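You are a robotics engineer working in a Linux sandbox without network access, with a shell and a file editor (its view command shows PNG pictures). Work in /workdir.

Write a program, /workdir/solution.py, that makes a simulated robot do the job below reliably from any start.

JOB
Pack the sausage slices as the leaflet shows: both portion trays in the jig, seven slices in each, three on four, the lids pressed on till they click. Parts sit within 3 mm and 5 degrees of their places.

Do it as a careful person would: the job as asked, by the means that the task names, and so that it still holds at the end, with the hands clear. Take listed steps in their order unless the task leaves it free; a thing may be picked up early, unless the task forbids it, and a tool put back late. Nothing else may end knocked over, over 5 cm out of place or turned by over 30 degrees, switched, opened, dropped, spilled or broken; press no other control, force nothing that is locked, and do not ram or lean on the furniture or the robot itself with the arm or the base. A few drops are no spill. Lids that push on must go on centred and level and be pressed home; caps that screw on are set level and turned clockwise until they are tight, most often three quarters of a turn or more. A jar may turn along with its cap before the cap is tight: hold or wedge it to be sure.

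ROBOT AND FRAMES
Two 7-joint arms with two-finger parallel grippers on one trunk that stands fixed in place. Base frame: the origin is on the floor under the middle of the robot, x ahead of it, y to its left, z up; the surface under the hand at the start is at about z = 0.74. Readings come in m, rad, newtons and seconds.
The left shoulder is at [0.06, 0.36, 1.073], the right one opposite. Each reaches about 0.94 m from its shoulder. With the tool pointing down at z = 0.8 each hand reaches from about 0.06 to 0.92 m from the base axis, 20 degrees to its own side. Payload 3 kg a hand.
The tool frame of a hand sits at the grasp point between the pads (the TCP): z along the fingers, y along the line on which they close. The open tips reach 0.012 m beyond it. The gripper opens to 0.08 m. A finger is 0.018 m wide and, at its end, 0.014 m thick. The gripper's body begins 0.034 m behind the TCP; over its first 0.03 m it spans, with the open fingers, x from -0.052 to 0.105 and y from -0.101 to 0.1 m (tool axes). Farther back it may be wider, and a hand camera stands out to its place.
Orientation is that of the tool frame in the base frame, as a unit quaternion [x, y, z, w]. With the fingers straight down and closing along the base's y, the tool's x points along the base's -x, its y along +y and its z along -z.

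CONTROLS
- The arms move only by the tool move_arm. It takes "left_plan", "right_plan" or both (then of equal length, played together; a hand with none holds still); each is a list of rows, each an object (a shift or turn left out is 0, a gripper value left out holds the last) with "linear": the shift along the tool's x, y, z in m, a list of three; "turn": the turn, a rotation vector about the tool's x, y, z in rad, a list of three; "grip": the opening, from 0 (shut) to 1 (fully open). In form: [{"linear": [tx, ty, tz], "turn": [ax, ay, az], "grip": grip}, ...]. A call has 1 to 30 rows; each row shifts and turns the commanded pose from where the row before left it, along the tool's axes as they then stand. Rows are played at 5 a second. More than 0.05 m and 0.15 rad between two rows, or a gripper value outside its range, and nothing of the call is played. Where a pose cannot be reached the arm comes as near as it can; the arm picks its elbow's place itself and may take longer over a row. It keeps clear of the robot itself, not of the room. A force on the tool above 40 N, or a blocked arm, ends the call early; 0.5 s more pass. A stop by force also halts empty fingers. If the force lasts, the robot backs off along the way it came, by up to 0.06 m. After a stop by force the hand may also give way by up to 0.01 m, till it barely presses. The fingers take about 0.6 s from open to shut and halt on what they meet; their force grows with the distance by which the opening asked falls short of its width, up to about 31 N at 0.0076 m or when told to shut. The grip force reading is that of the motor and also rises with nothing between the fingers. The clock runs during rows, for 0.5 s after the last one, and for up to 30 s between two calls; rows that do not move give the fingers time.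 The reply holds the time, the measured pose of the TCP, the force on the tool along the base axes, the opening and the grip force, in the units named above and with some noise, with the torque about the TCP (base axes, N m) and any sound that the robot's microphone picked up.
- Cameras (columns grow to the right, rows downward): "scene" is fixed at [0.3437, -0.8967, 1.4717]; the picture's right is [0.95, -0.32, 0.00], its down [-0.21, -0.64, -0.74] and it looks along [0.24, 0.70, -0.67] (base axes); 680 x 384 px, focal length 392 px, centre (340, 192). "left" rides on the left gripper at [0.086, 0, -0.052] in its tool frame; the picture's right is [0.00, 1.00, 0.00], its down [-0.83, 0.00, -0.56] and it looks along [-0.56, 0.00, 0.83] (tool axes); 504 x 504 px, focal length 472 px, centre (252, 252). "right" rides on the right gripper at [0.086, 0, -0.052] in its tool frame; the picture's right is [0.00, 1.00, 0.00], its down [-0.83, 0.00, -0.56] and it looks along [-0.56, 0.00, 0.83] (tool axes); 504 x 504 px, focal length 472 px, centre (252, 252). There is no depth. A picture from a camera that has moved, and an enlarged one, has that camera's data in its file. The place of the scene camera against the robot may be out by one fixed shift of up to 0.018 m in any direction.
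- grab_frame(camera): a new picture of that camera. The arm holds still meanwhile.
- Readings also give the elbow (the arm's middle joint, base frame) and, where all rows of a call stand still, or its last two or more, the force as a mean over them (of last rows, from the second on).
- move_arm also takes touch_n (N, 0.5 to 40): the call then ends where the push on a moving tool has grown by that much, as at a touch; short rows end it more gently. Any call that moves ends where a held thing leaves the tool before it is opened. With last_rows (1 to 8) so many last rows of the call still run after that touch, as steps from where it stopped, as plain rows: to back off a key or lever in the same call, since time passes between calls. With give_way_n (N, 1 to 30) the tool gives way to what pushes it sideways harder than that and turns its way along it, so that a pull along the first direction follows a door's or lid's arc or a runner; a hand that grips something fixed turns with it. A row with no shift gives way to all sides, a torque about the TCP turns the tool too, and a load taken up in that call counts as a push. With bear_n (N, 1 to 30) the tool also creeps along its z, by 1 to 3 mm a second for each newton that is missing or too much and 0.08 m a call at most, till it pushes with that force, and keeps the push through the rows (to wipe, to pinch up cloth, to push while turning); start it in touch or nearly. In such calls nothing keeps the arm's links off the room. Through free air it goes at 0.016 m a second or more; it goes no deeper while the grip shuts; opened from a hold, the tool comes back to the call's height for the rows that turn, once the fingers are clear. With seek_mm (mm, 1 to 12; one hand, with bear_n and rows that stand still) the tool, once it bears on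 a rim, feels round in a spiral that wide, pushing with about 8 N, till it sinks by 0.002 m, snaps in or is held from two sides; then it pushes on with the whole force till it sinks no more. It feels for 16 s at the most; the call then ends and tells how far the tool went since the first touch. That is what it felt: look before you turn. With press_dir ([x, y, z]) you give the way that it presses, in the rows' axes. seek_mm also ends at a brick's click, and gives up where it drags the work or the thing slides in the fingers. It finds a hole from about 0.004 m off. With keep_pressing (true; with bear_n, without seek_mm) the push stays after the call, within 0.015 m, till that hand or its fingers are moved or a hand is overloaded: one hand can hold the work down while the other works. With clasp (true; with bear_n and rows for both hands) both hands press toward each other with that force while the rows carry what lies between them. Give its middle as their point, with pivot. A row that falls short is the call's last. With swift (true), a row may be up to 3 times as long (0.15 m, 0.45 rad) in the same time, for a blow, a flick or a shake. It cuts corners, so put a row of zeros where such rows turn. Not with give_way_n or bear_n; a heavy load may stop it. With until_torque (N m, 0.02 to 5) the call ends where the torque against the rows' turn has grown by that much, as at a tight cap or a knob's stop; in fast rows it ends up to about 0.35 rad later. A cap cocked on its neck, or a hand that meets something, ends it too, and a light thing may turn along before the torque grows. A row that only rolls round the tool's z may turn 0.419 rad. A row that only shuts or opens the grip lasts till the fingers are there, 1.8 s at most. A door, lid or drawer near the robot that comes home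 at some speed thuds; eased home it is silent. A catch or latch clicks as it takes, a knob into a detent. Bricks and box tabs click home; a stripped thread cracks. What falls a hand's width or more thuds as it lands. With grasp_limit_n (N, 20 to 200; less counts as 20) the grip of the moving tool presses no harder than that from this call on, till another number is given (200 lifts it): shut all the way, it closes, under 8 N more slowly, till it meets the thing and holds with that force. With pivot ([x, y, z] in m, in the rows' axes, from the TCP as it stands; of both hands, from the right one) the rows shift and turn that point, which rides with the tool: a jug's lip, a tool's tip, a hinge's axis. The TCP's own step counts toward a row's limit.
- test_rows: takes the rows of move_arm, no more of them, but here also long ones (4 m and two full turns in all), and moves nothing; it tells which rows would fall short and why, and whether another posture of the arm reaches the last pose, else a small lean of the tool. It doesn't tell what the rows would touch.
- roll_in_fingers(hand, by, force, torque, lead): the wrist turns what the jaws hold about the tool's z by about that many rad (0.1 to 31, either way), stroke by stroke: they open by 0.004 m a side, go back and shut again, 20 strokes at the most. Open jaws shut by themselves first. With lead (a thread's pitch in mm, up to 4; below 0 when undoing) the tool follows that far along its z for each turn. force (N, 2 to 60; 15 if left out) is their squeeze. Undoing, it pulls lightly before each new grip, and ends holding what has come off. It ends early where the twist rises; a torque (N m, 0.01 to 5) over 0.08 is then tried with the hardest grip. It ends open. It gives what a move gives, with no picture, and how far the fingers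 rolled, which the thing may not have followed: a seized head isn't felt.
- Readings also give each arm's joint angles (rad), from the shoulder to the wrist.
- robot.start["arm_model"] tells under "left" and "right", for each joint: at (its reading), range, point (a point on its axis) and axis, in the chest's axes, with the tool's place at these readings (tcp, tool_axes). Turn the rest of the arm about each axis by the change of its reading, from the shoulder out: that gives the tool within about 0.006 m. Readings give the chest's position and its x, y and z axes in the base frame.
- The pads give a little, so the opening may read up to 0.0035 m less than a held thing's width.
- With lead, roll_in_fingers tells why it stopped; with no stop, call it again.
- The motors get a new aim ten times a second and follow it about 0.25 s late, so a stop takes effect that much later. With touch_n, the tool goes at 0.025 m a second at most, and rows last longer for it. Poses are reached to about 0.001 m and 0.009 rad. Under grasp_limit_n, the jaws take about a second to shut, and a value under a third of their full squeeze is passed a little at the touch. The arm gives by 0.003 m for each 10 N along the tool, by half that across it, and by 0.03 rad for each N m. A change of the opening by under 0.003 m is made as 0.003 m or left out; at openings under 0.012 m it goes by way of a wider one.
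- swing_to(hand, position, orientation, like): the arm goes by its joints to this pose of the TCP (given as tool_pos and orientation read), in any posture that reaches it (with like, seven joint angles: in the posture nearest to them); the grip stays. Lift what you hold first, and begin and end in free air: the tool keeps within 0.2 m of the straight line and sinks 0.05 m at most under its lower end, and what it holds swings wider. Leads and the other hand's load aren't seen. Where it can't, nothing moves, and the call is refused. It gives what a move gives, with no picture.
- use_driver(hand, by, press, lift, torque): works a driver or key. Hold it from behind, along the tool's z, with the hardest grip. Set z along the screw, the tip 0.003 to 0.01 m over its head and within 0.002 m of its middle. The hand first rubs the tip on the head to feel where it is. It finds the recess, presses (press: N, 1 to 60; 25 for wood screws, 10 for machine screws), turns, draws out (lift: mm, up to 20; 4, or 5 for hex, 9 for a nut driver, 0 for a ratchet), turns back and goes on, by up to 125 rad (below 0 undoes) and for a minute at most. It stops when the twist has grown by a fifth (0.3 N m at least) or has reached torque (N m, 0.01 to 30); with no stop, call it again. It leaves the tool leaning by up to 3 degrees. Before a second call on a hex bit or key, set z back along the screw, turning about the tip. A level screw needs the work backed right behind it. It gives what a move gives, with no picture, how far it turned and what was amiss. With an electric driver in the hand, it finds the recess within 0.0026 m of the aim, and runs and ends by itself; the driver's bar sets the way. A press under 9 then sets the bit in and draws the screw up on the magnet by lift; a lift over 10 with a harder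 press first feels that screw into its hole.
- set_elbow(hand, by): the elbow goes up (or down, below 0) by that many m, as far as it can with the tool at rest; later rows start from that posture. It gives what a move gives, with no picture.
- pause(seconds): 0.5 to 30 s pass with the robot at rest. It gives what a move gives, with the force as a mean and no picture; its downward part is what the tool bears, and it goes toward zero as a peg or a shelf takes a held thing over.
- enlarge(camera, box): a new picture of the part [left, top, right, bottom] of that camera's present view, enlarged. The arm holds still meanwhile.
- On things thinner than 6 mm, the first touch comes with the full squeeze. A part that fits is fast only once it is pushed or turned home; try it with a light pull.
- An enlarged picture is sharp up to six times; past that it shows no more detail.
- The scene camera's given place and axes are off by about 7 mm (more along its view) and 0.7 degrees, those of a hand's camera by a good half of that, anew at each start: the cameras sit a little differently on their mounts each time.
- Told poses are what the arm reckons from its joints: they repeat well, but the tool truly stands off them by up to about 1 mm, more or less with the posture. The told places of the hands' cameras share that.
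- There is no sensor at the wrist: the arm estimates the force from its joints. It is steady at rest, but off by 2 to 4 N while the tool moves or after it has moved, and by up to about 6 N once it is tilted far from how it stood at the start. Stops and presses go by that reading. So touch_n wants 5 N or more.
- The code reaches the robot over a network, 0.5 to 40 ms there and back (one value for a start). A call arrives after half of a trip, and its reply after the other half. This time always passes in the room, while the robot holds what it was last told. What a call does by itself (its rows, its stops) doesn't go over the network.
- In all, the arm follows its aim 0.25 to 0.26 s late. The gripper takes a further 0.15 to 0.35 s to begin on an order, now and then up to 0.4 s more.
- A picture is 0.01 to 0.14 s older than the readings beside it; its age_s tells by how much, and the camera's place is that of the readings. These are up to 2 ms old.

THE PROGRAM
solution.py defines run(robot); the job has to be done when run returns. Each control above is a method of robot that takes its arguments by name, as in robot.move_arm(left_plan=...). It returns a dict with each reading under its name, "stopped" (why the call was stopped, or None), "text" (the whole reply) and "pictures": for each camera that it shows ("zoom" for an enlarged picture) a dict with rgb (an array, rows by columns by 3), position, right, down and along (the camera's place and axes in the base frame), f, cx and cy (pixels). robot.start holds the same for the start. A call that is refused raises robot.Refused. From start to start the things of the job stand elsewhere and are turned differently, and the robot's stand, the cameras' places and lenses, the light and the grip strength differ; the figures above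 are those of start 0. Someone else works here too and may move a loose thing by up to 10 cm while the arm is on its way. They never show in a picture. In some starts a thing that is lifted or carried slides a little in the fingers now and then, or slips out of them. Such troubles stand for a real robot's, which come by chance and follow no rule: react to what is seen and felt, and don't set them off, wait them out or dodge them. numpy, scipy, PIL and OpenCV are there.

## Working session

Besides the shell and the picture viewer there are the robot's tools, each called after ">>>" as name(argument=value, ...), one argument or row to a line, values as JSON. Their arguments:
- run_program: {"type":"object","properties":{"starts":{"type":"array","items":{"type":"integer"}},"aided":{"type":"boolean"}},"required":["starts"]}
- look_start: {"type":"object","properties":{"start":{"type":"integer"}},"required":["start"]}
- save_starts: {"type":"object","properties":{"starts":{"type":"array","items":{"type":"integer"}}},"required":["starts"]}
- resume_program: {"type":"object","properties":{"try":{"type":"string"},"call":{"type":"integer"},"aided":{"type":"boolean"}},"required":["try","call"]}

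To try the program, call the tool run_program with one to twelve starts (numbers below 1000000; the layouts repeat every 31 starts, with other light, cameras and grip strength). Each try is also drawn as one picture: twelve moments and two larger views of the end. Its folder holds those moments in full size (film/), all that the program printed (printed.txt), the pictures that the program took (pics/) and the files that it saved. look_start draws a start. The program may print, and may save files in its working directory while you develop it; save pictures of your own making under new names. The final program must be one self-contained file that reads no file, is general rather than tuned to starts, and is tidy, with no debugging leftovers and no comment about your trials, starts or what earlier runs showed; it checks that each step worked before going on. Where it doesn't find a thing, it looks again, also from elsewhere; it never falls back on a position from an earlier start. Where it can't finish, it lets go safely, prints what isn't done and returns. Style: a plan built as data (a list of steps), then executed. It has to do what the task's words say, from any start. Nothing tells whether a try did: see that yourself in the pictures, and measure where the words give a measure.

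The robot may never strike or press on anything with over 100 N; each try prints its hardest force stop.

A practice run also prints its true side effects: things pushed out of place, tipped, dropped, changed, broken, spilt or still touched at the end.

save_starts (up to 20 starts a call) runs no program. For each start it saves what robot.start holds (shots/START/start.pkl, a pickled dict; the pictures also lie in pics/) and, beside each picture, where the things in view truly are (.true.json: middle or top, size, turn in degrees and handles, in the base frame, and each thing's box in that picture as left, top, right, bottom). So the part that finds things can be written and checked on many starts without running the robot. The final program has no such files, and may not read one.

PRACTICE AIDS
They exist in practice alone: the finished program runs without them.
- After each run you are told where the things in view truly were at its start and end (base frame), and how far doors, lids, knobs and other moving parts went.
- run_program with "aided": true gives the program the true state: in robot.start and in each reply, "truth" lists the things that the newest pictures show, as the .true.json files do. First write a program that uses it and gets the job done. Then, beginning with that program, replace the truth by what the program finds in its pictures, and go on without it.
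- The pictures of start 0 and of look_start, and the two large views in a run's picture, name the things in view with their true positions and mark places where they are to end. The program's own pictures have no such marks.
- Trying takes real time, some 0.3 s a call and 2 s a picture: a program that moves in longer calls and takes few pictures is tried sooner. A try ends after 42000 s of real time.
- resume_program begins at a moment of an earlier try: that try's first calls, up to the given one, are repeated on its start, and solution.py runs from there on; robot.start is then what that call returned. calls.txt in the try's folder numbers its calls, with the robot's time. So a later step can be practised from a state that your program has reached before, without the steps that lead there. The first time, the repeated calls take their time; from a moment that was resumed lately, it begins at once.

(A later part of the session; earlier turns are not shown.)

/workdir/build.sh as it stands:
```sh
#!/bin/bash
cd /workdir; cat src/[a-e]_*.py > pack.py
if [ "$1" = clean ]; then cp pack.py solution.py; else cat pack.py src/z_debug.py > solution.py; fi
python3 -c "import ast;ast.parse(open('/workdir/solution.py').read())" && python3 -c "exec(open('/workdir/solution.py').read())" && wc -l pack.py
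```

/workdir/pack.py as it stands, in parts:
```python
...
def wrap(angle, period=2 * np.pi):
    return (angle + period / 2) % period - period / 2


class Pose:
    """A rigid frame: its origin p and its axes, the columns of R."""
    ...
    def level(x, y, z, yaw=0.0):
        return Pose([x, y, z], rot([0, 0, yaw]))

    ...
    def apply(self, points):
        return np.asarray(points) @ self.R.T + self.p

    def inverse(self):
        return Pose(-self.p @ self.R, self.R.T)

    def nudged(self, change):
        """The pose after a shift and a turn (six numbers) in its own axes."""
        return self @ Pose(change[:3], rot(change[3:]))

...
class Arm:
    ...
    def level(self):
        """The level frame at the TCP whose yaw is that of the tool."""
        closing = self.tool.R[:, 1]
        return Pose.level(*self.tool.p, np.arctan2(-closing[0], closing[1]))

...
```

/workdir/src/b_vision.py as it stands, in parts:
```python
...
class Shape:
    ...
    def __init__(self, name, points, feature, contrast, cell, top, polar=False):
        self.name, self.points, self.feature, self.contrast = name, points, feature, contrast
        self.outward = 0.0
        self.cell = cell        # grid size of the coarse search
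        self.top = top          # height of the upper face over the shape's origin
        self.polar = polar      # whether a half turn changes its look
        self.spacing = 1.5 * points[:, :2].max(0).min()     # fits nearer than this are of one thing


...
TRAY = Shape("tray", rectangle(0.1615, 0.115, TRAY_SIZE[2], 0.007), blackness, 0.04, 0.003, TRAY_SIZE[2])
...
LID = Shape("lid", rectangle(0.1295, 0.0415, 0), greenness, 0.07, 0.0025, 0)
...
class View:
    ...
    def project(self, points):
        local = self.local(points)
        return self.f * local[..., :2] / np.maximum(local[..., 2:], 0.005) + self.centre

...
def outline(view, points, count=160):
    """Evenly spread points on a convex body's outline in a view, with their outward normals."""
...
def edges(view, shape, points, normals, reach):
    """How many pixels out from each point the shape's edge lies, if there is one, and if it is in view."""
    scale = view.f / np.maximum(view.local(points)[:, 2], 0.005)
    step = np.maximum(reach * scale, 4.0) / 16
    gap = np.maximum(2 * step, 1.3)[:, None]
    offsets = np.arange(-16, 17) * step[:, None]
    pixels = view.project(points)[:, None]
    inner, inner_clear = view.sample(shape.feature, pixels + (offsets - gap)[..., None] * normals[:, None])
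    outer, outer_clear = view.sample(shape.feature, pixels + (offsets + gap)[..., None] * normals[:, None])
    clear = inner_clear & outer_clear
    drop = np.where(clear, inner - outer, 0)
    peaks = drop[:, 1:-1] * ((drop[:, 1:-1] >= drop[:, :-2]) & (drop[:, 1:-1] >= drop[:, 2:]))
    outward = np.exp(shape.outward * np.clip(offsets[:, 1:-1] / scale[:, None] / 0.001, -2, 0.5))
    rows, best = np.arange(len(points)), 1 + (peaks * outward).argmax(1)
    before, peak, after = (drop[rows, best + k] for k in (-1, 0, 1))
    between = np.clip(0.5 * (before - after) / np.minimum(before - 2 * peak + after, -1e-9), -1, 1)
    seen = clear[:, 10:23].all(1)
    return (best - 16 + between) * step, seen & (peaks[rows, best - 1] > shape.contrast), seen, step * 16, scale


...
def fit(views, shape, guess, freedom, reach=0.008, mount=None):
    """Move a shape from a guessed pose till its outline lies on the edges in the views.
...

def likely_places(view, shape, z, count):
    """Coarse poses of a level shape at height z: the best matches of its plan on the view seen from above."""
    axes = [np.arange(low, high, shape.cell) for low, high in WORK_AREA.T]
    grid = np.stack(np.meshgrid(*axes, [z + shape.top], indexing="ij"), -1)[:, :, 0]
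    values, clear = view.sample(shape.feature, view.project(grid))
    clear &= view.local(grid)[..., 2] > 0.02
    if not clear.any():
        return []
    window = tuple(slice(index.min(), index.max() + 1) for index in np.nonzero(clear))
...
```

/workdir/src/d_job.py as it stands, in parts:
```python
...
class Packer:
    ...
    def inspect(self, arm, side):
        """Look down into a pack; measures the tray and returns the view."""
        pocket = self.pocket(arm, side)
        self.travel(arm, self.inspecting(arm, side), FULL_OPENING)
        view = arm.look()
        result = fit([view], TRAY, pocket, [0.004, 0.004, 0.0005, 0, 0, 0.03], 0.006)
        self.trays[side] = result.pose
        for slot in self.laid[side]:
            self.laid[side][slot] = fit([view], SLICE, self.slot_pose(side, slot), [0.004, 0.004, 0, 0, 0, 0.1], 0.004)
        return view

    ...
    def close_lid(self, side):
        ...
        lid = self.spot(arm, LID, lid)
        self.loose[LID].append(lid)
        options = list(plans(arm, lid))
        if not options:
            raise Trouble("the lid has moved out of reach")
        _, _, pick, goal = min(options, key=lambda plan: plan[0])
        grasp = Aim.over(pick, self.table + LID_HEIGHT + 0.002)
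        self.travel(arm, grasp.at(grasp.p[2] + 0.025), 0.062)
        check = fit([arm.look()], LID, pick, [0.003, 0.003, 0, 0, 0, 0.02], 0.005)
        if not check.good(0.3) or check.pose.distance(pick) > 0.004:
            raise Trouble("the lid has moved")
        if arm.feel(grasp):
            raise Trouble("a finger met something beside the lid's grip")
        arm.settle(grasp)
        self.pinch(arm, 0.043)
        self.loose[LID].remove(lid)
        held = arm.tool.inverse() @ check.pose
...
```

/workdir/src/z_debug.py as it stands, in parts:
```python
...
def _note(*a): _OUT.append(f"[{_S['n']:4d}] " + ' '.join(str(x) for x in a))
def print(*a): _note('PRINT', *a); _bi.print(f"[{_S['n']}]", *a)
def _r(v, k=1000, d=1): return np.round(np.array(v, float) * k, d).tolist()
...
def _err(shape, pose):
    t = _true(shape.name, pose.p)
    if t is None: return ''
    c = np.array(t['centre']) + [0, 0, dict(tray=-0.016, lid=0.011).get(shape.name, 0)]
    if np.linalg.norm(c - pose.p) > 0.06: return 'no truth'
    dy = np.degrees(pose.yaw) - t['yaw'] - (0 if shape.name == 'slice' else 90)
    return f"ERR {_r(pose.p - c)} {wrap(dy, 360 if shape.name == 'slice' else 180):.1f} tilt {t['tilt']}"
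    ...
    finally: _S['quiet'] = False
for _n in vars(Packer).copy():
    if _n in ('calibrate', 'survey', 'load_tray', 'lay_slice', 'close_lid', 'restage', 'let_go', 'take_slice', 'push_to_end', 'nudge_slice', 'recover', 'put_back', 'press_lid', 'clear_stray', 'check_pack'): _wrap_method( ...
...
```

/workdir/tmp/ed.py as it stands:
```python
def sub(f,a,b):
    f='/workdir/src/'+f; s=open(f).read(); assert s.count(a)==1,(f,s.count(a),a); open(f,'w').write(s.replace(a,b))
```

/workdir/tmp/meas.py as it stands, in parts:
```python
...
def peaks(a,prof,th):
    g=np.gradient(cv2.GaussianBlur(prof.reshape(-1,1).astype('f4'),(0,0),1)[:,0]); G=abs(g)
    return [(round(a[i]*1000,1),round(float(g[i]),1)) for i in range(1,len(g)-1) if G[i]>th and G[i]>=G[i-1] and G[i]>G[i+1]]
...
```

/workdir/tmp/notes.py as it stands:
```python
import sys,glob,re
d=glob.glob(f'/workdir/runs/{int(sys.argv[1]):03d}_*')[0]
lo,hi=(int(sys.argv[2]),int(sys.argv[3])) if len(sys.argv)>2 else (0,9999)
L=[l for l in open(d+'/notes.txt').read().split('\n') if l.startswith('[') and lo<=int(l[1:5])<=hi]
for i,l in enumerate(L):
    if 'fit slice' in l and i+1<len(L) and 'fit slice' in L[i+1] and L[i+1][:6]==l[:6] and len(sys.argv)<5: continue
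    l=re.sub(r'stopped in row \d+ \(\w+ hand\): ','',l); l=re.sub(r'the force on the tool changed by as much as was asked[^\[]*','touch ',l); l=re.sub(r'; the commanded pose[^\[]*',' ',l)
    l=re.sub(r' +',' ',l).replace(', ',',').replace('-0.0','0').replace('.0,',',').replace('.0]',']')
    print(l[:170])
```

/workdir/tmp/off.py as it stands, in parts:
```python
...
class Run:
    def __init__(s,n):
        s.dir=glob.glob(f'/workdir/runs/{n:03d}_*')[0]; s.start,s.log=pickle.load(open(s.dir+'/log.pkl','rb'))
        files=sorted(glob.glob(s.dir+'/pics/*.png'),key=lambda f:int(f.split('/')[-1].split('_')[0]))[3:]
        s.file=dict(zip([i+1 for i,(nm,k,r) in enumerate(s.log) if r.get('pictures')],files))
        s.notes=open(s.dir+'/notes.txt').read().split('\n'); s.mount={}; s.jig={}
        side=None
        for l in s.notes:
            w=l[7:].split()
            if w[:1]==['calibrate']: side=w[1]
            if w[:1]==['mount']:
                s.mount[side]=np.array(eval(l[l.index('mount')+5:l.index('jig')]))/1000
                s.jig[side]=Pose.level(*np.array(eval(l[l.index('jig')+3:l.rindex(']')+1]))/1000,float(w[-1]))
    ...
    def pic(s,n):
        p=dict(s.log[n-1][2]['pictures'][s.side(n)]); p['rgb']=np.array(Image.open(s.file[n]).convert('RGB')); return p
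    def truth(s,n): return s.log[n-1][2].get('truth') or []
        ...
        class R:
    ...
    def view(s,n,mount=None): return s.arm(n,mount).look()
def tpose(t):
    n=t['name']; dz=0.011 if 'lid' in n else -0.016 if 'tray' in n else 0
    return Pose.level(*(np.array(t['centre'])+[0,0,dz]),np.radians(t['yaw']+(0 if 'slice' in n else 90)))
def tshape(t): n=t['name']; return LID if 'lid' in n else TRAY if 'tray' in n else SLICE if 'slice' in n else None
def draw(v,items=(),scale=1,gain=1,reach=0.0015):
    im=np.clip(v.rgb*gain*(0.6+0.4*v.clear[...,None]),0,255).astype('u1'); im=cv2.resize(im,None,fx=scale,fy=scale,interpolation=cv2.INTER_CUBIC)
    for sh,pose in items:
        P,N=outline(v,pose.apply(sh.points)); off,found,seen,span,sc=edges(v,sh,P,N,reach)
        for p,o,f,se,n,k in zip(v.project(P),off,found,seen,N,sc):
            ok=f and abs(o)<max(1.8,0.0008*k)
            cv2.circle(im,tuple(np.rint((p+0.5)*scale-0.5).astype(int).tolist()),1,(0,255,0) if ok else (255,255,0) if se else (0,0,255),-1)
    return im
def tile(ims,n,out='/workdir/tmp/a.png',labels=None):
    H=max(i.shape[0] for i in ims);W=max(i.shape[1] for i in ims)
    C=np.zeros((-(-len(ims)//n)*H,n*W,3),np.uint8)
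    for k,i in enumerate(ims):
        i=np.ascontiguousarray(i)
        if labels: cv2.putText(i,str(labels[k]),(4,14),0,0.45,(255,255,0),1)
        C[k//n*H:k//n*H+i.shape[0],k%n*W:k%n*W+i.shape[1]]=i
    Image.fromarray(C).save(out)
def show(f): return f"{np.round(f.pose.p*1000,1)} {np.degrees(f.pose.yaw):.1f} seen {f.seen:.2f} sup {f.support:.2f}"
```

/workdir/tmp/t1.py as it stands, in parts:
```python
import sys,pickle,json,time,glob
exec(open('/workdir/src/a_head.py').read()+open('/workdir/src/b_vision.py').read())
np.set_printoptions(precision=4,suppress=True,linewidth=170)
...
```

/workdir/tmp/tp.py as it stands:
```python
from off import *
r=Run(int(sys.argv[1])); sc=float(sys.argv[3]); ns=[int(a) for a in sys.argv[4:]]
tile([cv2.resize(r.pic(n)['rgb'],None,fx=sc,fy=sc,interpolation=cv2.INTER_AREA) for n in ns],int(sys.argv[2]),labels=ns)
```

```bash
cd /workdir/tmp; cat > t8.py <<'E'
from off import *
r=Run(9); n=193
v=r.view(n); c=v.camera.p
t=min((tpose(t) for t in r.truth(n) if tshape(t) is TRAY),key=lambda p:np.linalg.norm(p.p[:2]-c[:2])); t.p[1]+=0.0012; t.p[0]-=0.0003
for g in (t,t.nudged(np.array([0,-.0018,0,0,0,0])),t.nudged(np.array([0,.0018,0,0,0,0]))):
    P,N=outline(v,g.apply(TRAY.points)); off,found,seen,span,sc=edges(v,TRAY,P,N,0.003); Q=g.inverse().apply(P)
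    for ax,sg,h in ((0,1,.08075),(0,-1,.08075),(1,1,.0575),(1,-1,.0575)):
        m=(abs(Q[:,ax]*sg-h)<1e-5); print(ax,sg,np.round(off[m][::3]/sc[m][::3]*1000,1))
    print(show(fit([v],TRAY,g,[.003,.003,0,0,0,.02],.005)))
E
python3 t8.py
```

```text
0 1 [-0.   0.   0.   0.1  0.2  0.2  0.2  0.2  0.3  0.3]
0 -1 [-0.4 -0.1 -2.1 -2.2  0.3 -2.1  0.4  0.5  0.4  0.5]
1 1 [-0.4 -0.3 -0.2 -0.2 -0.2 -0.   0.   0.1  0.2  0.2  0.2  0.3  0.4  0.5  0.5]
1 -1 [-1.9 -0.2 -1.9 -2.  -2.  -1.9 -1.9 -1.8 -1.7 -1.6 -1.7 -1.7  0.3  0.4  0.5]
[ 631.8 -203.9  744. ] -179.6 seen 1.00 sup 0.82
0 1 [-0.1  0.1  0.1  0.1 -1.7 -1.7 -1.7  0.3  0.3  0.3]
0 -1 [-0.4 -2.3 -0.1 -2.2 -2.2 -2.   0.4  0.5  0.5  0.4]
1 1 [1.5 1.5 1.7 1.6 1.7 1.8 1.9 2.  2.  2.1 2.1 2.2 2.3 2.4 2.3]
1 -1 [-2.1 -2.  -0.4 -1.7 -1.5 -1.5  0.2 -1.3  2.  -1.2 -1.2 -1.4 -1.5 -1.3 -1.3]
[ 631.8 -203.8  744. ] -179.6 seen 1.00 sup 0.82
0 1 [-0.2 -0.  -0.   0.   0.1  0.1  0.2  0.2  0.3  0.3]
0 -1 [-0.1 -0.1 -2.2 -2.1  0.4 -2.2 -2.   0.5  0.5  0.5]
1 1 [-2.2 -2.2 -2.  -2.  -2.  -1.9 -1.8 -1.7 -1.6 -1.6 -1.6 -1.5 -1.4 -1.3 -1.3]
1 -1 [-0.2  1.5 -0.2 -0.3 -0.2 -0.2 -0.1 -0.   0.1  0.1  0.1  0.1  2.   2.2  2.2]
[ 631.7 -205.6  744. ] -179.7 seen 1.00 sup 0.70
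```

```bash
cd /workdir/tmp; python3 - <<'E'
from ed import sub
sub('b_vision.py','''    outward = np.exp(shape.outward * np.clip(offsets[:, 1:-1] / scale[:, None] / 0.001, -2, 0.5))
    rows, best = np.arange(len(points)), 1 + (peaks * outward).argmax(1)
''','''    rows, best = np.arange(len(points)), 1 + peaks.argmax(1)
''')
sub('b_vision.py',"        self.outward = 0.0\n","")
sub('b_vision.py','''def likely_places(''','''def polish(views, shape, pose, freedom):
    """The best of the fits from round a pose, for highlights give a rim a second edge inside the true one."""
    steps = [(0, 0), (0.0018, 0), (-0.0018, 0), (0, 0.0018), (0, -0.0018)]
    return max((fit(views, shape, pose @ Pose.level(x, y, 0), freedom, 0.0015) for x, y in steps),
               key=lambda result: result.support)


def likely_places(''')
sub('d_job.py',"        self.trays[side] = result.pose\n","        self.trays[side] = polish([view], TRAY, result.pose, [0.003, 0.003, 0, 0, 0, 0.02]).pose\n")
sub('d_job.py',"[0.004, 0.004, 0.0005, 0, 0, 0.03]","[0.004, 0.004, 0, 0, 0, 0.03]")
sub('d_job.py',"LID, pick, [0.003, 0.003, 0, 0, 0, 0.02]","LID, pick, [0.003, 0.003, 0.001, 0, 0, 0.02]")
sub('z_debug.py',"for _n in vars","""_polish = polish
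def polish(views, shape, guess, *a):
    _S['quiet'] = True
    r = _polish(views, shape, guess, *a); _S['quiet'] = False
    _note(f"    polish {shape.name} moved {_r((guess.inverse() @ r.pose).p)} sup {r.support:.2f}", _err(shape, r.pose))
    return r
for _n in vars""")
E
../build.sh
```

```text
875 pack.py
```

>>> run_program(
  starts=[0,2,3,4],
  aided=true,
)

```text
start 0: the program ran to its end; ended at 881 s after 607 calls; force stops 0; side effects: none; picture: runs/010_start0/film.png
truly, at the start (base frame, m): portion tray middle [0.572, 0.163, 0.756], turned -80.0 degrees; frozen sausage slice middle [0.772, 0.336, 0.749], turned -2.0 degrees; frozen sausage slice middle [0.766, 0.275, 0.749], turned 176.0 degrees; frozen sausage slice middle [0.774, 0.214, 0.749], turned 3.0 degrees; frozen sausage slice middle [0.773, 0.153, 0.749], turned -178.0 degrees; frozen sausage slice middle [0.771, 0.092, 0.749], turned 4.0 degrees; frozen sausage slice middle [0.775, 0.031, 0.749], turned 176.0 degrees; frozen sausage slice middle [0.775, -0.03, 0.749], turned -4.0 degrees; portion tray middle [0.496, -0.341, 0.756], turned -78.0 degrees; frozen sausage slice middle [0.764, -0.144, 0.749], turned 6.0 degrees; frozen sausage slice middle [0.763, -0.205, 0.749], turned -174.0 degrees; frozen sausage slice middle [0.767, -0.266, 0.749], turned 2.0 degrees; frozen sausage slice middle [0.777, -0.327, 0.749], turned -178.0 degrees; frozen sausage slice middle [0.775, -0.388, 0.749], turned -1.0 degrees; frozen sausage slice middle [0.781, -0.449, 0.749], turned -177.0 degrees; frozen sausage slice middle [0.777, -0.51, 0.749], turned 5.0 degrees
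truly, at the end (base frame, m): portion tray middle [0.581, -0.003, 0.76], turned -90.0 degrees; frozen sausage slice middle [0.6, -0.002, 0.753], turned -88.0 degrees; frozen sausage slice middle [0.62, -0.003, 0.764], turned -89.0 degrees; frozen sausage slice middle [0.581, -0.002, 0.764], turned -89.0 degrees; frozen sausage slice middle [0.581, -0.154, 0.764], turned -89.0 degrees; frozen sausage slice middle [0.619, -0.155, 0.764], turned -88.0 degrees; portion tray middle [0.582, -0.154, 0.76], turned -90.0 degrees; frozen sausage slice middle [0.601, -0.154, 0.753], turned -88.0 degrees; frozen sausage slice middle [0.639, -0.154, 0.753], turned -91.0 degrees; frozen sausage slice middle [0.638, -0.002, 0.753], turned -90.0 degrees; tray lid middle [0.54, -0.544, 0.751], turned -64.0 degrees; slice sheet middle [0.771, 0.153, 0.746], turned -90.0 degrees; leaflet middle [0.971, -0.006, 0.873], turned -92.0 degrees
[512] close_lid ['right']: no loose lid is in reach
[543] close_lid ['right']: no loose lid is in reach
[574] close_lid ['right']: no loose lid is in reach
[605] close_lid ['right']: no loose lid is in reach
[607] Not done: [('close_lid', 'right'), ('close_lid', 'left'), ('stand_clear',)]

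start 2: the program ran to its end; ended at 466 s after 334 calls; force stops 2, the hardest at 47 N; side effects: sp slice broken; sp slice broken; sp slice broken; picture: runs/010_start2/film.png
truly, at the start (base frame, m): portion tray middle [0.601, 0.135, 0.756], turned -97.0 degrees; frozen sausage slice middle [0.814, 0.293, 0.749], turned -1.0 degrees; frozen sausage slice middle [0.809, 0.232, 0.749], turned 177.0 degrees; frozen sausage slice middle [0.818, 0.171, 0.749], turned 4.0 degrees; frozen sausage slice middle [0.818, 0.11, 0.749], turned -177.0 degrees; frozen sausage slice middle [0.817, 0.049, 0.749], turned 4.0 degrees; frozen sausage slice middle [0.822, -0.012, 0.749], turned 177.0 degrees; frozen sausage slice middle [0.822, -0.073, 0.749], turned -3.0 degrees; portion tray middle [0.639, -0.364, 0.756], turned -88.0 degrees; frozen sausage slice middle [0.827, -0.186, 0.749], turned 2.0 degrees; frozen sausage slice middle [0.821, -0.247, 0.749], turned -178.0 degrees; frozen sausage slice middle [0.82, -0.308, 0.749], turned -3.0 degrees; frozen sausage slice middle [0.825, -0.369, 0.749], turned 177.0 degrees; frozen sausage slice middle [0.818, -0.43, 0.749], turned -6.0 degrees; frozen sausage slice middle [0.82, -0.491, 0.749], turned 178.0 degrees; tray lid middle [0.574, 0.346, 0.751], turned 28.0 degrees
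truly, at the end (base frame, m): portion tray middle [0.612, -0.053, 0.767], turned -90.0 degrees; frozen sausage slice middle [0.581, -0.055, 0.774], turned -93.0 degrees; frozen sausage slice middle [0.56, -0.052, 0.772], turned -93.0 degrees; frozen sausage slice middle [0.818, 0.171, 0.749], turned 4.0 degrees; frozen sausage slice middle [0.818, 0.11, 0.749], turned -177.0 degrees; frozen sausage slice middle [0.817, 0.049, 0.749], turned 4.0 degrees; frozen sausage slice middle [0.822, -0.012, 0.749], turned 177.0 degrees; frozen sausage slice middle [0.822, -0.073, 0.749], turned -3.0 degrees; portion tray middle [0.632, -0.204, 0.76], turned -90.0 degrees; frozen sausage slice middle [0.827, -0.186, 0.749], turned 2.0 degrees; frozen sausage slice middle [0.652, -0.204, 0.753], turned -91.0 degrees; frozen sausage slice middle [0.689, -0.205, 0.753], turned -91.0 degrees; frozen sausage slice middle [0.575, -0.205, 0.753], turned -88.0 degrees; frozen sausage slice middle [0.593, -0.055, 0.76], turned -90.0 degrees; frozen sausage slice middle [0.599, -0.055, 0.766], turned -92.0 degrees; tray lid middle [0.574, 0.346, 0.751], turned 28.0 degrees
[103] load_tray ['left']: the tray has moved
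[108] load_tray ['left']: a tray is no longer where it was seen
[270] lay_slice ['left', ('lower', -1.5)]: the right arm fell short of [ 0.583 -0.054  0.768]
[291] lay_slice ['left', ('lower', -1.5)]: the right arm was stopped: stopped in row 3 (right hand): the force on the tool passed its limit at 41 N (the readings are from after the stop); the commanded pose is now the measured one
[314] lay_slice ['left', ('lower', -1.5)]: the left arm was stopped: stopped in row 2 (left hand): the force on the tool passed its limit at 47 N (the readings are from after the stop); the commanded pose is now the measured one
[331] lay_slice ['left', ('lower', -1.5)]: the slice isn't seen in the fingers
[334] Not done: [('lay_slice', 'left', ('lower', -1.5)), ('lay_slice', 'left', ('lower', 1.5)), ('lay_slice', 'left', ('lower', -0.5)), ('lay_slice', 'left', ('lower', 0.5)), ('lay_slice', 'right', ('upper', -1)), ('lay_slice', 'right', ('upper', 1)), ('lay_slice', 'right', ('upper', 0)), ('lay_slice', 'left', ('upper', -1)), ('lay_slice', 'left', ('upper', 1)), ('lay_slice', 'left', ('upper', 0)), ('close_lid', 'right'), ('close_lid', 'left'), ('stand_clear',)]

start 3: the program ran to its end; ended at 866 s after 598 calls; force stops 0; side effects: none; picture: runs/010_start3/film.png
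truly, at the start (base frame, m): portion tray middle [0.505, 0.132, 0.756], turned -96.0 degrees; frozen sausage slice middle [0.775, 0.304, 0.749], turned -3.0 degrees; frozen sausage slice middle [0.768, 0.244, 0.749], turned 175.0 degrees; frozen sausage slice middle [0.775, 0.182, 0.749], turned 2.0 degrees; frozen sausage slice middle [0.773, 0.122, 0.749], turned -179.0 degrees; frozen sausage slice middle [0.77, 0.06, 0.749], turned 3.0 degrees; frozen sausage slice middle [0.774, -0.001, 0.749], turned 175.0 degrees; frozen sausage slice middle [0.772, -0.062, 0.749], turned -5.0 degrees; portion tray middle [0.542, -0.369, 0.756], turned -87.0 degrees; frozen sausage slice middle [0.763, -0.203, 0.749], turned 6.0 degrees; frozen sausage slice middle [0.762, -0.264, 0.749], turned -174.0 degrees; frozen sausage slice middle [0.765, -0.325, 0.749], turned 1.0 degrees; frozen sausage slice middle [0.774, -0.386, 0.749], turned -179.0 degrees; frozen sausage slice middle [0.772, -0.447, 0.749], turned -2.0 degrees; frozen sausage slice middle [0.777, -0.508, 0.749], turned -178.0 degrees; frozen sausage slice middle [0.773, -0.569, 0.749], turned 4.0 degrees
truly, at the end (base frame, m): portion tray middle [0.581, -0.054, 0.76], turned -90.0 degrees; frozen sausage slice middle [0.601, -0.054, 0.753], turned -89.0 degrees; frozen sausage slice middle [0.562, -0.052, 0.753], turned -88.0 degrees; frozen sausage slice middle [0.543, -0.052, 0.764], turned -90.0 degrees; frozen sausage slice middle [0.62, -0.053, 0.764], turned -89.0 degrees; frozen sausage slice middle [0.64, -0.053, 0.753], turned -93.0 degrees; portion tray middle [0.582, -0.204, 0.76], turned -90.0 degrees; frozen sausage slice middle [0.701, -0.14, 0.753], turned -20.0 degrees; frozen sausage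 slice middle [0.639, -0.205, 0.753], turned -92.0 degrees; frozen sausage slice middle [0.524, -0.205, 0.753], turned -88.0 degrees; frozen sausage slice middle [0.523, -0.055, 0.753], turned -88.0 degrees; frozen sausage slice middle [0.544, -0.205, 0.764], turned -90.0 degrees; tray lid middle [0.472, 0.324, 0.751], turned -31.0 degrees; tray lid middle [0.556, -0.597, 0.751], turned -51.0 degrees; slice sheet middle [0.771, 0.122, 0.746], turned -91.0 degrees; leaflet middle [0.97, -0.117, 0.873], turned -90.0 degrees
[222] lay_slice ['left', ('lower', -1.5)]: the right arm was stopped: stopped in row 7 (right hand): the held thing left the tool; the commanded pose is now the measured one
[503] lay_slice ['left', ('upper', 0)]: no loose slice is in reach
[534] lay_slice ['left', ('upper', 0)]: no loose slice is in reach
[565] lay_slice ['left', ('upper', 0)]: no loose slice is in reach
[596] lay_slice ['left', ('upper', 0)]: no loose slice is in reach
[598] Not done: [('lay_slice', 'left', ('upper', 0)), ('close_lid', 'right'), ('close_lid', 'left'), ('stand_clear',)]

start 4: the program ran to its end; ended at 668 s after 459 calls; force stops 0; side effects: none; picture: runs/010_start4/film.png
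truly, at the start (base frame, m): portion tray middle [0.505, 0.122, 0.756], turned -79.0 degrees; frozen sausage slice middle [0.781, 0.289, 0.749], turned -1.0 degrees; frozen sausage slice middle [0.776, 0.227, 0.749], turned 177.0 degrees; frozen sausage slice middle [0.786, 0.167, 0.749], turned 4.0 degrees; frozen sausage slice middle [0.786, 0.106, 0.749], turned -177.0 degrees; frozen sausage slice middle [0.785, 0.045, 0.749], turned 5.0 degrees; frozen sausage slice middle [0.79, -0.016, 0.749], turned 177.0 degrees; frozen sausage slice middle [0.791, -0.077, 0.749], turned -3.0 degrees; portion tray middle [0.522, -0.38, 0.756], turned -84.0 degrees; frozen sausage slice middle [0.771, -0.178, 0.749], turned 4.0 degrees; frozen sausage slice middle [0.767, -0.239, 0.749], turned -176.0 degrees; frozen sausage slice middle [0.768, -0.3, 0.749], turned -1.0 degrees; frozen sausage slice middle [0.776, -0.361, 0.749], turned 179.0 degrees; frozen sausage slice middle [0.771, -0.422, 0.749], turned -4.0 degrees; frozen sausage slice middle [0.775, -0.483, 0.749], turned -180.0 degrees; frozen sausage slice middle [0.769, -0.544, 0.749], turned 2.0 degrees
truly, at the end (base frame, m): portion tray middle [0.582, -0.052, 0.76], turned -90.0 degrees; frozen sausage slice middle [0.776, 0.227, 0.749], turned 177.0 degrees; frozen sausage slice middle [0.786, 0.167, 0.749], turned 4.0 degrees; frozen sausage slice middle [0.774, -0.298, 0.76], turned 177.0 degrees; frozen sausage slice middle [0.77, -0.295, 0.749], turned -4.0 degrees; frozen sausage slice middle [0.544, -0.204, 0.764], turned -89.0 degrees; frozen sausage slice middle [0.601, -0.052, 0.753], turned -89.0 degrees; portion tray middle [0.582, -0.204, 0.76], turned -90.0 degrees; frozen sausage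 slice middle [0.562, -0.051, 0.753], turned -89.0 degrees; frozen sausage slice middle [0.601, -0.204, 0.753], turned -89.0 degrees; frozen sausage slice middle [0.525, -0.205, 0.753], turned -88.0 degrees; frozen sausage slice middle [0.563, -0.204, 0.753], turned -89.0 degrees; frozen sausage slice middle [0.639, -0.205, 0.753], turned -92.0 degrees; frozen sausage slice middle [0.524, -0.054, 0.753], turned -88.0 degrees; frozen sausage slice middle [0.64, -0.051, 0.753], turned -89.0 degrees; tray lid middle [0.486, 0.327, 0.751], turned 139.0 degrees
[367] lay_slice ['right', ('upper', 1)]: the right arm was stopped: stopped in row 4 (right hand): the held thing left the tool; the commanded pose is now the measured one
[386] lay_slice ['right', ('upper', 1)]: a slice is no longer where it was seen
[421] lay_slice ['right', ('upper', 1)]: a slice is no longer where it was seen
[456] lay_slice ['right', ('upper', 1)]: a slice is no longer where it was seen
[459] Not done: [('lay_slice', 'right', ('upper', 1)), ('lay_slice', 'right', ('upper', 0)), ('lay_slice', 'left', ('upper', -1)), ('lay_slice', 'left', ('upper', 1)), ('lay_slice', 'left', ('upper', 0)), ('close_lid', 'right'), ('close_lid', 'left'), ('stand_clear',)]
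```

```bash
cd /workdir/tmp; python3 - <<'E'
s=open('off.py').read()
s=s.replace("def __init__(s,n):\n        s.dir=glob.glob(f'/workdir/runs/{n:03d}_*')[0]","def __init__(s,n,st='*'):\n        s.dir=glob.glob(f'/workdir/runs/{n:03d}_start{st}')[0]")
s+='''
def R_(a): a=a.split(':'); return Run(int(a[0]),*a[1:])
'''
open('off.py','w').write(s)
s=open('notes.py').read().replace("d=glob.glob(f'/workdir/runs/{int(sys.argv[1]):03d}_*')[0]","a=sys.argv[1].split(':')+['*']; d=glob.glob(f'/workdir/runs/{int(a[0]):03d}_start{a[1]}')[0]")
open('notes.py','w').write(s)
s=open('tp.py').read().replace("Run(int(sys.argv[1]))","R_(sys.argv[1])"); open('tp.py','w').write(s)
E
cat > slides.py <<'E'
from off import *
for a in sys.argv[1:]:
    r=R_(a); last={}
    print(a)
    for n,(nm,k,rep) in enumerate(r.log,1):
        if nm!='move_arm' or not rep.get('truth'): continue
        h='left' if 'left_plan' in k else 'right'
        tool=Pose(rep[h+'_tool_pos'],Rotation.from_quat(rep[h+'_orientation']).as_matrix())
        if 'held thing' in (rep['stopped'] or ''):
            t=min((t for t in rep['truth'] if tshape(t)),key=lambda t:np.linalg.norm(tool.p-t['centre']))
            print('   ',n,h,'LEFT',rep['stopped'][11:17],len(k[h+'_plan']),tool.p,t['name'],t['centre'],t['yaw'],t['tilt'],rep[h+'_gripper_width'],rep[h+'_finger_force']); last.pop(h,None); continue
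        if rep[h+'_finger_force']<2.5: last.pop(h,None); continue
        T=[t for t in rep['truth'] if tshape(t) and (tshape(t) is TRAY)==(rep[h+'_gripper_width']<0.01)]
        if not T: continue
        t=min(T,key=lambda t:np.linalg.norm(tool.p-t['centre']))
        if np.linalg.norm(tool.p-t['centre'])>(0.08 if tshape(t) is TRAY else 0.03): continue
        c=tool.inverse().apply(t['centre'])*1000; yaw=np.degrees(wrap(np.radians(t['yaw'])-np.arctan2(-tool.R[0,1],tool.R[1,1]),np.pi/2))
        cur=np.r_[c,yaw,t['tilt']]
        if h in last and (abs(cur-last[h])>[1.9,1.9,1.6,1.9,1.5]).any(): print('   ',n,h,t['name'],'slide',np.round(last[h],1),'->',np.round(cur,1),tool.p,rep[h+'_gripper_width'],rep[h+'_finger_force'])
        last[h]=cur
E
python3 slides.py 9 10:0 10:2 10:3 10:4; python3 notes.py 10:2 95 260 | grep -v -e take_sl -e pinch -e 'spot slice' | cut -c1-150 | head -40; python3 notes.py 10:4 355 390
```

```text
9
    292 left LEFT row 13 16 [ 0.6664 -0.0198  0.8004] frozen sausage slice [0.687, 0.017, 0.78] -93.0 4 0.03 0.0
    331 right frozen sausage slice slide [-0.2  0.6 10.4  0.7  0. ] -> [ 1.  -0.2 12.6  0.2  1. ] [ 0.8274 -0.409   0.7715] 0.0316 5.2
10:0
    449 left frozen sausage slice slide [ 0.9 -0.4  9.2  0.3  0. ] -> [-0.4 -0.3 11.6 -0.1  0. ] [ 0.6182 -0.0036  0.8016] 0.0316 5.3
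10:2
    157 right portion tray slide [-14.4  55.   10.3   0.    0. ] -> [-13.7  54.9  10.1   0.    2. ] [ 0.6123 -0.1089  0.781 ] 0.0031 21.9
    267 right frozen sausage slice slide [-1.  -0.1  9.9  0.4  0. ] -> [0.1 0.3 8.4 0.6 2. ] [ 0.5833 -0.0539  0.7764] 0.0317 5.3
    269 right frozen sausage slice slide [0.2 0.3 7.4 0.6 1. ] -> [ 0.1 -0.1  5.2  0.5  8. ] [ 0.5849 -0.0539  0.7722] 0.0315 4.8
    285 right frozen sausage slice slide [ 0.1 -0.5 10.1  0.6  0. ] -> [ 0.3  0.2  6.2  0.2 14. ] [ 0.5832 -0.0537  0.7822] 0.031 5.4
    288 right frozen sausage slice slide [-0.3  0.   4.3  0.3 14. ] -> [ 0.1 -0.1  1.8 -1.2 14. ] [ 0.5819 -0.0529  0.7788] 0.0312 5.7
    307 left frozen sausage slice slide [ 0.9 -0.3  9.5  0.7  0. ] -> [ 1.4  0.3  5.9 -0.4  4. ] [ 0.5837 -0.0534  0.7849] 0.0317 6.2
    309 left frozen sausage slice slide [ 1.6  0.3  4.8 -0.4  4. ] -> [ 1.5  0.3  4.6 -1.   6. ] [ 0.5837 -0.0535  0.7826] 0.0317 6.5
    326 left LEFT row 2  2 [0.8089 0.2322 0.7589] frozen sausage slice [0.809, 0.232, 0.749] 177.0 0 0.0299 0.0
10:3
    92 right portion tray slide [-14.6  55.7  10.7  -0.2   0. ] -> [-14.5  55.5  10.4  -0.2   2. ] [ 0.5648 -0.2615  0.7786] 0.0031 17.1
    222 right LEFT row 7  16 [ 0.6666 -0.1398  0.804 ] frozen sausage slice [0.701, -0.14, 0.753] -20.0 40 0.0291 0.1
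    287 left frozen sausage slice slide [ 0.7 -0.2 10.   0.5  0. ] -> [ 1.9 -0.  11.9  0.2  1. ] [ 0.561  -0.0519  0.8039] 0.0316 6.7
10:4
    252 right frozen sausage slice slide [-2.   1.1  9.5  0.3  0. ] -> [-0.7 -0.6 11.1  0.6  1. ] [ 0.6204 -0.0497  0.8011] 0.0316 6.8
    300 right frozen sausage slice slide [-0.1  1.5 10.6  0.6  0. ] -> [ 0.5 -0.5 10.6  1.2  0. ] [ 0.6015 -0.0505  0.8026] 0.0313 7.8
    333 right frozen sausage slice slide [-0.9 -1.3 10.1  0.   1. ] -> [ 0.8 -0.1 12.6 -0.2  1. ] [ 0.543  -0.2023  0.8036] 0.0316 6.8
    354 right frozen sausage slice slide [-2.9  1.2 12.3  0.3  1. ] -> [-4.3  1.3 14.8 -1.6  1. ] [ 0.7697 -0.2977  0.8064] 0.0316 5.1
    367 right LEFT row 4  5 [ 0.7701 -0.2971  0.8052] frozen sausage slice [0.769, -0.295, 0.749] -4.0 0 0.03 0.0
[ 97] fit tray pic 97 moved [0.7,0.9,0] [0,0,-0.1] seen 1.00 sup 0.97 ERR [-0.1,0.5,0.4] 0.1 tilt 0
[ 97] polish tray moved [0,0,0] sup 0.97 ERR [-0.1,0.6,0.4] 0.1 tilt 0
[ 97] load_tray left
[ 100] spot tray left pic 100 at [601,136,739] yaw -7 tilt 0.50 moved [0.5,0.2,-0.3] ERR [0.4,0.5,-0.5] -0.3 tilt 0
[ 103] fit tray pic 103 moved [0,2.4,0] [0,0,-0.2] seen 0.33 sup 0.34 no truth
[ 103] PRINT load_tray ['left']: the tray has moved
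[ 103] let_go right
[ 104] let_go left
[ 106] load_tray left
[ 108] PRINT load_tray ['left']: a tray is no longer where it was seen
[ 108] let_go right
[ 109] let_go left
[ 110] load_tray left
[ 110] survey
[ 139] found {'tray': 1,'slice': 14,'lid': 0}
[ 141] spot tray right pic 141 at [542,149,740] yaw -7 tilt 0.35 moved [0.9,-1,0] ERR [0.9,0.1,-0.4] -0.3 tilt 0
[ 144] fit tray pic 144 moved [1.5,0.5,0] [0,0,0.2] seen 0.37 sup 0.98 ERR [2.4,0.4,-0.4] -0.1 tilt 0
[ 148] fit tray pic 148 moved [1.8,1,0] [0,0,0.1] seen 0.12 sup 0.95 ERR [2.8,0.9,-0.4] -0.1 tilt 0
[ 154] fit tray pic 154 moved [3.8,0.5,0] [0,0,0.1] seen 0.12 sup 0.90 ERR [4.6,1,-0.3] 0.6 tilt 0
[ 157] right STOP touch [612.3,-108.9,781] [0.6,-0.5,-0.3] 0.0031
[ 161] fit tray pic 161 moved [-3.1,0,0] [0,0,0] seen 1.00 sup 0.69 ERR [0.5,0.6,-6.6] 0.2 tilt 5
[ 161] polish tray moved [-2.6,0.1,0] sup 0.75 ERR [-2.1,0.7,-6.6] 0.2 tilt 5
[ 161] lay_slice right ('lower',-1.5)
[ 171] fit slice pic 171 moved [-2.3,0.1,0.2] [0.1,2.7,-0.1] seen 0.53 sup 0.96 ERR [0.4,1.4,1.1] -0.9 tilt 1
[ 176] push_to_end right right -1.5
[ 184] fit tray pic 184 moved [-1,0.9,0] [0,0,0] seen 1.00 sup 0.86 ERR [0.1,0.5,0.4] 0.2 tilt 0
[ 184] polish tray moved [0,0,0] sup 0.86 ERR [0.1,0.5,0.4] 0.2 tilt 0
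[ 184] fit slice pic 184 moved [2.2,-0.4,0] [0,0,2.9] seen 1.00 sup 0.64 ERR [-1,0.1,0.4] 0.2 tilt 0
[ 184] lay_slice right ('lower',1.5)
[ 196] fit slice pic 196 moved [-1.8,0,0.5] [0.1,2.7,0.2] seen 0.53 sup 0.99 ERR [-0.7,1.6,1.2] -0.3 tilt 0
[ 205] push_to_end right right 1.5
[ 213] fit tray pic 213 moved [1.1,1.2,0] [0,0,0] seen 1.00 sup 0.84 ERR [0.2,0.9,0.4] 0.2 tilt 0
[ 213] polish tray moved [0,0,0] sup 0.84 ERR [0.2,0.9,0.4] 0.2 tilt 0
[ 213] fit slice pic 213 moved [1.6,-0.1,0] [0,0,-2.4] seen 1.00 sup 0.93 ERR [0.8,0.4,0.4] -1.2 tilt 0
[ 213] lay_slice right ('lower',-0.5)
[ 223] fit slice pic 223 moved [-1.9,-0.2,0.3] [0.2,1.6,0.8] seen 0.56 sup 0.97 ERR [-0.6,1,0.7] 0.7 tilt 1
[ 233] fit tray pic 233 moved [1.2,1.2,0] [0,0,-0.1] seen 1.00 sup 0.83 ERR [0.4,0.9,0.4] 0.2 tilt 0
[ 233] polish tray moved [0,0,0] sup 0.83 ERR [0.4,0.9,0.4] 0.2 tilt 0
[ 233] fit slice pic 233 moved [1.5,0.3,0] [0,0,-0.5] seen 1.00 sup 0.81 ERR [-0.6,0.3,0.4] -0.4 tilt 0
[ 233] lay_slice right ('lower',0.5)
[ 357] take_slice right
[ 360] spot slice right pic 360 at [771,-297,751] yaw -3 tilt 0.00 moved [0.6,0.8,0.1] ERR [0.7,1.9,2] -0.3 tilt 0
[ 366] pinch 0.0319 5.0
[ 367] right STOP the held thing left the tool [770.1,-297.1,805.2] [0.6,1,-1.8] 0.03
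[ 367] PRINT lay_slice ['right',('upper',1)]: the right arm was stopped: the held thing left the tool 
[ 367] let_go right
[ 369] let_go left
[ 370] lay_slice right ('upper',1)
[ 370] take_slice right
[ 372] spot slice right pic 372 at [781,107,751] yaw 3 tilt 0.65 moved [-4.6,1.4,0.6] ERR [-4.9,0.6,1.7] 179.5 tilt 0
[ 378] pinch 0.0319 5.9
[ 379] restage right
[ 382] right STOP touch [771.3,-297.7,771.5] [0,0,-0.4] 0.0316
[ 383] take_slice right
[ 386] PRINT lay_slice ['right',('upper',1)]: a slice is no longer where it was seen
[ 386] let_go right
[ 388] let_go left
[ 389] lay_slice right ('upper',1)
[ 389] take_slice right
[ 389] survey
```

```bash
cd /workdir/tmp; cat > t9.py <<'E'
from off import *
ims=[];lab=[]
r=Run(10,3)
def best(r,p,lo,hi,k=1):
    c=[(np.linalg.norm(r.view(n).project(np.array(p))-250),n) for n in r.file if lo<n<hi]; return [n for d,n in sorted(c)[:k]]
for n in best(r,[.701,-.14,.753],470,504,1)+best(r,[.701,-.14,.753],225,300,1): ims.append(r.pic(n)['rgb']); lab.append(f'3:{n}')
r=Run(10,0); n=best(r,[.54,-.544,.76],480,512)[0]; v=r.view(n); lab.append(f'0:{n}')
P=likely_places(v,LID,0.7625,4); F=[fit([v],LID,p,[.02,.02,.0005,0,0,.2],0.0125) for p in P]; print([show(f) for f in F]); ims.append(draw(v,[(LID,F[0].pose)]))
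r=Run(10,2)
for n in (148,154): ims.append(r.pic(n)['rgb']); lab.append(f'2:{n}')
r=Run(9); v=r.view(543); d=v.rgb[...,0]-v.rgb[...,1]; ims.append(np.repeat(np.clip(d*3.5,0,255).astype('u1')[...,None],3,2)); lab.append('R-G')
tile(ims,3,labels=lab)
E
python3 t9.py; python3 notes.py 10:2 320 332; python3 notes.py 10:0 0 80 | grep -e found -e mount
```

```text
['[ 538.8 -542.7  762.4] 25.8 seen 1.00 sup 0.53', '[ 567.5 -529.9  762.4] 24.5 seen 1.00 sup 0.36', '[ 595.5 -517.7  762.4] 23.6 seen 1.00 sup 0.26', '[ 510.7 -556.3  762.5] 25.8 seen 1.00 sup 0.29']
[ 320] left ['stops so far: 2,the hardest at 47 N'] [809.1,232.2,772] [-0.4,-1.4,0.5] 0.0455
[ 321] left ['stops so far: 2,the hardest at 47 N'] [807.8,232,759.7] [1.2,-1.8,0.7] 0.0455
[ 322] left ['stops so far: 2,the hardest at 47 N'] [807.9,233.1,758.4] [1.3,-1.8,1] 0.0455
[ 323] left ['stops so far: 2,the hardest at 47 N'] [808.9,232.2,758.9] [1.4,-2.5,0.9] 0.0455
[ 324] left ['stops so far: 2,the hardest at 47 N'] [808.9,232.2,758.9] [1.5,-2.5,0.8] 0.0455
[ 325] left ['stops so far: 2,the hardest at 47 N'] [808.9,232.2,758.9] [1.4,-2.6,0.9] 0.031
[ 326] left STOP the held thing left the tool ['stops so far: 2,the hardest at 47 N'] [808.9,232.2,758.9] [1.5,-2.5,0.8] 0.0299
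[ 327] left ['stops so far: 2,the hardest at 47 N'] [808.9,232.2,758.9] [1.5,-2.5,0.9] 0.0282
[ 328] left ['stops so far: 2,the hardest at 47 N'] [808.9,232.2,758.9] [1.4,-2.4,0.9] 0.0282
[ 328] pinch 0.0282 6.6
[ 329] left ['stops so far: 2,the hardest at 47 N'] [808.8,232.1,805] [1.4,0.4,-0.5] 0.0282
[ 330] left ['stops so far: 2,the hardest at 47 N'] [582.3,-51.2,801.9] [1.9,-0.3,-2.3] 0.0282
[ 331] fit slice pic 331 moved [3.8,0.5,-1.5] [0.1,-2.2,-0.8] seen 0.34 sup 0.43 ERR [0.6,-3.5,-1.6] -0.7 tilt 0
[ 331] PRINT lay_slice ['left',('lower',-1.5)]: the slice isn't seen in the fingers
[ 331] let_go right
[ 332] right ['stops so far: 2,the hardest at 47 N'] [418.8,-479.4,1029.4] [-0.9,0.4,0.6] 0.0612
[ 332] let_go left
[ 26] mount [-0.8,0,5,4.7,-6,-6] jig [581,-79.2,744.4] 0.0031
[ 48] mount [-1.8,0.8,-5.4,0.4,-2.3,3.5] jig [580.4,-79.2,744.4] 0026
[ 77] found {'tray': 2,'slice': 14,'lid': 1}
```

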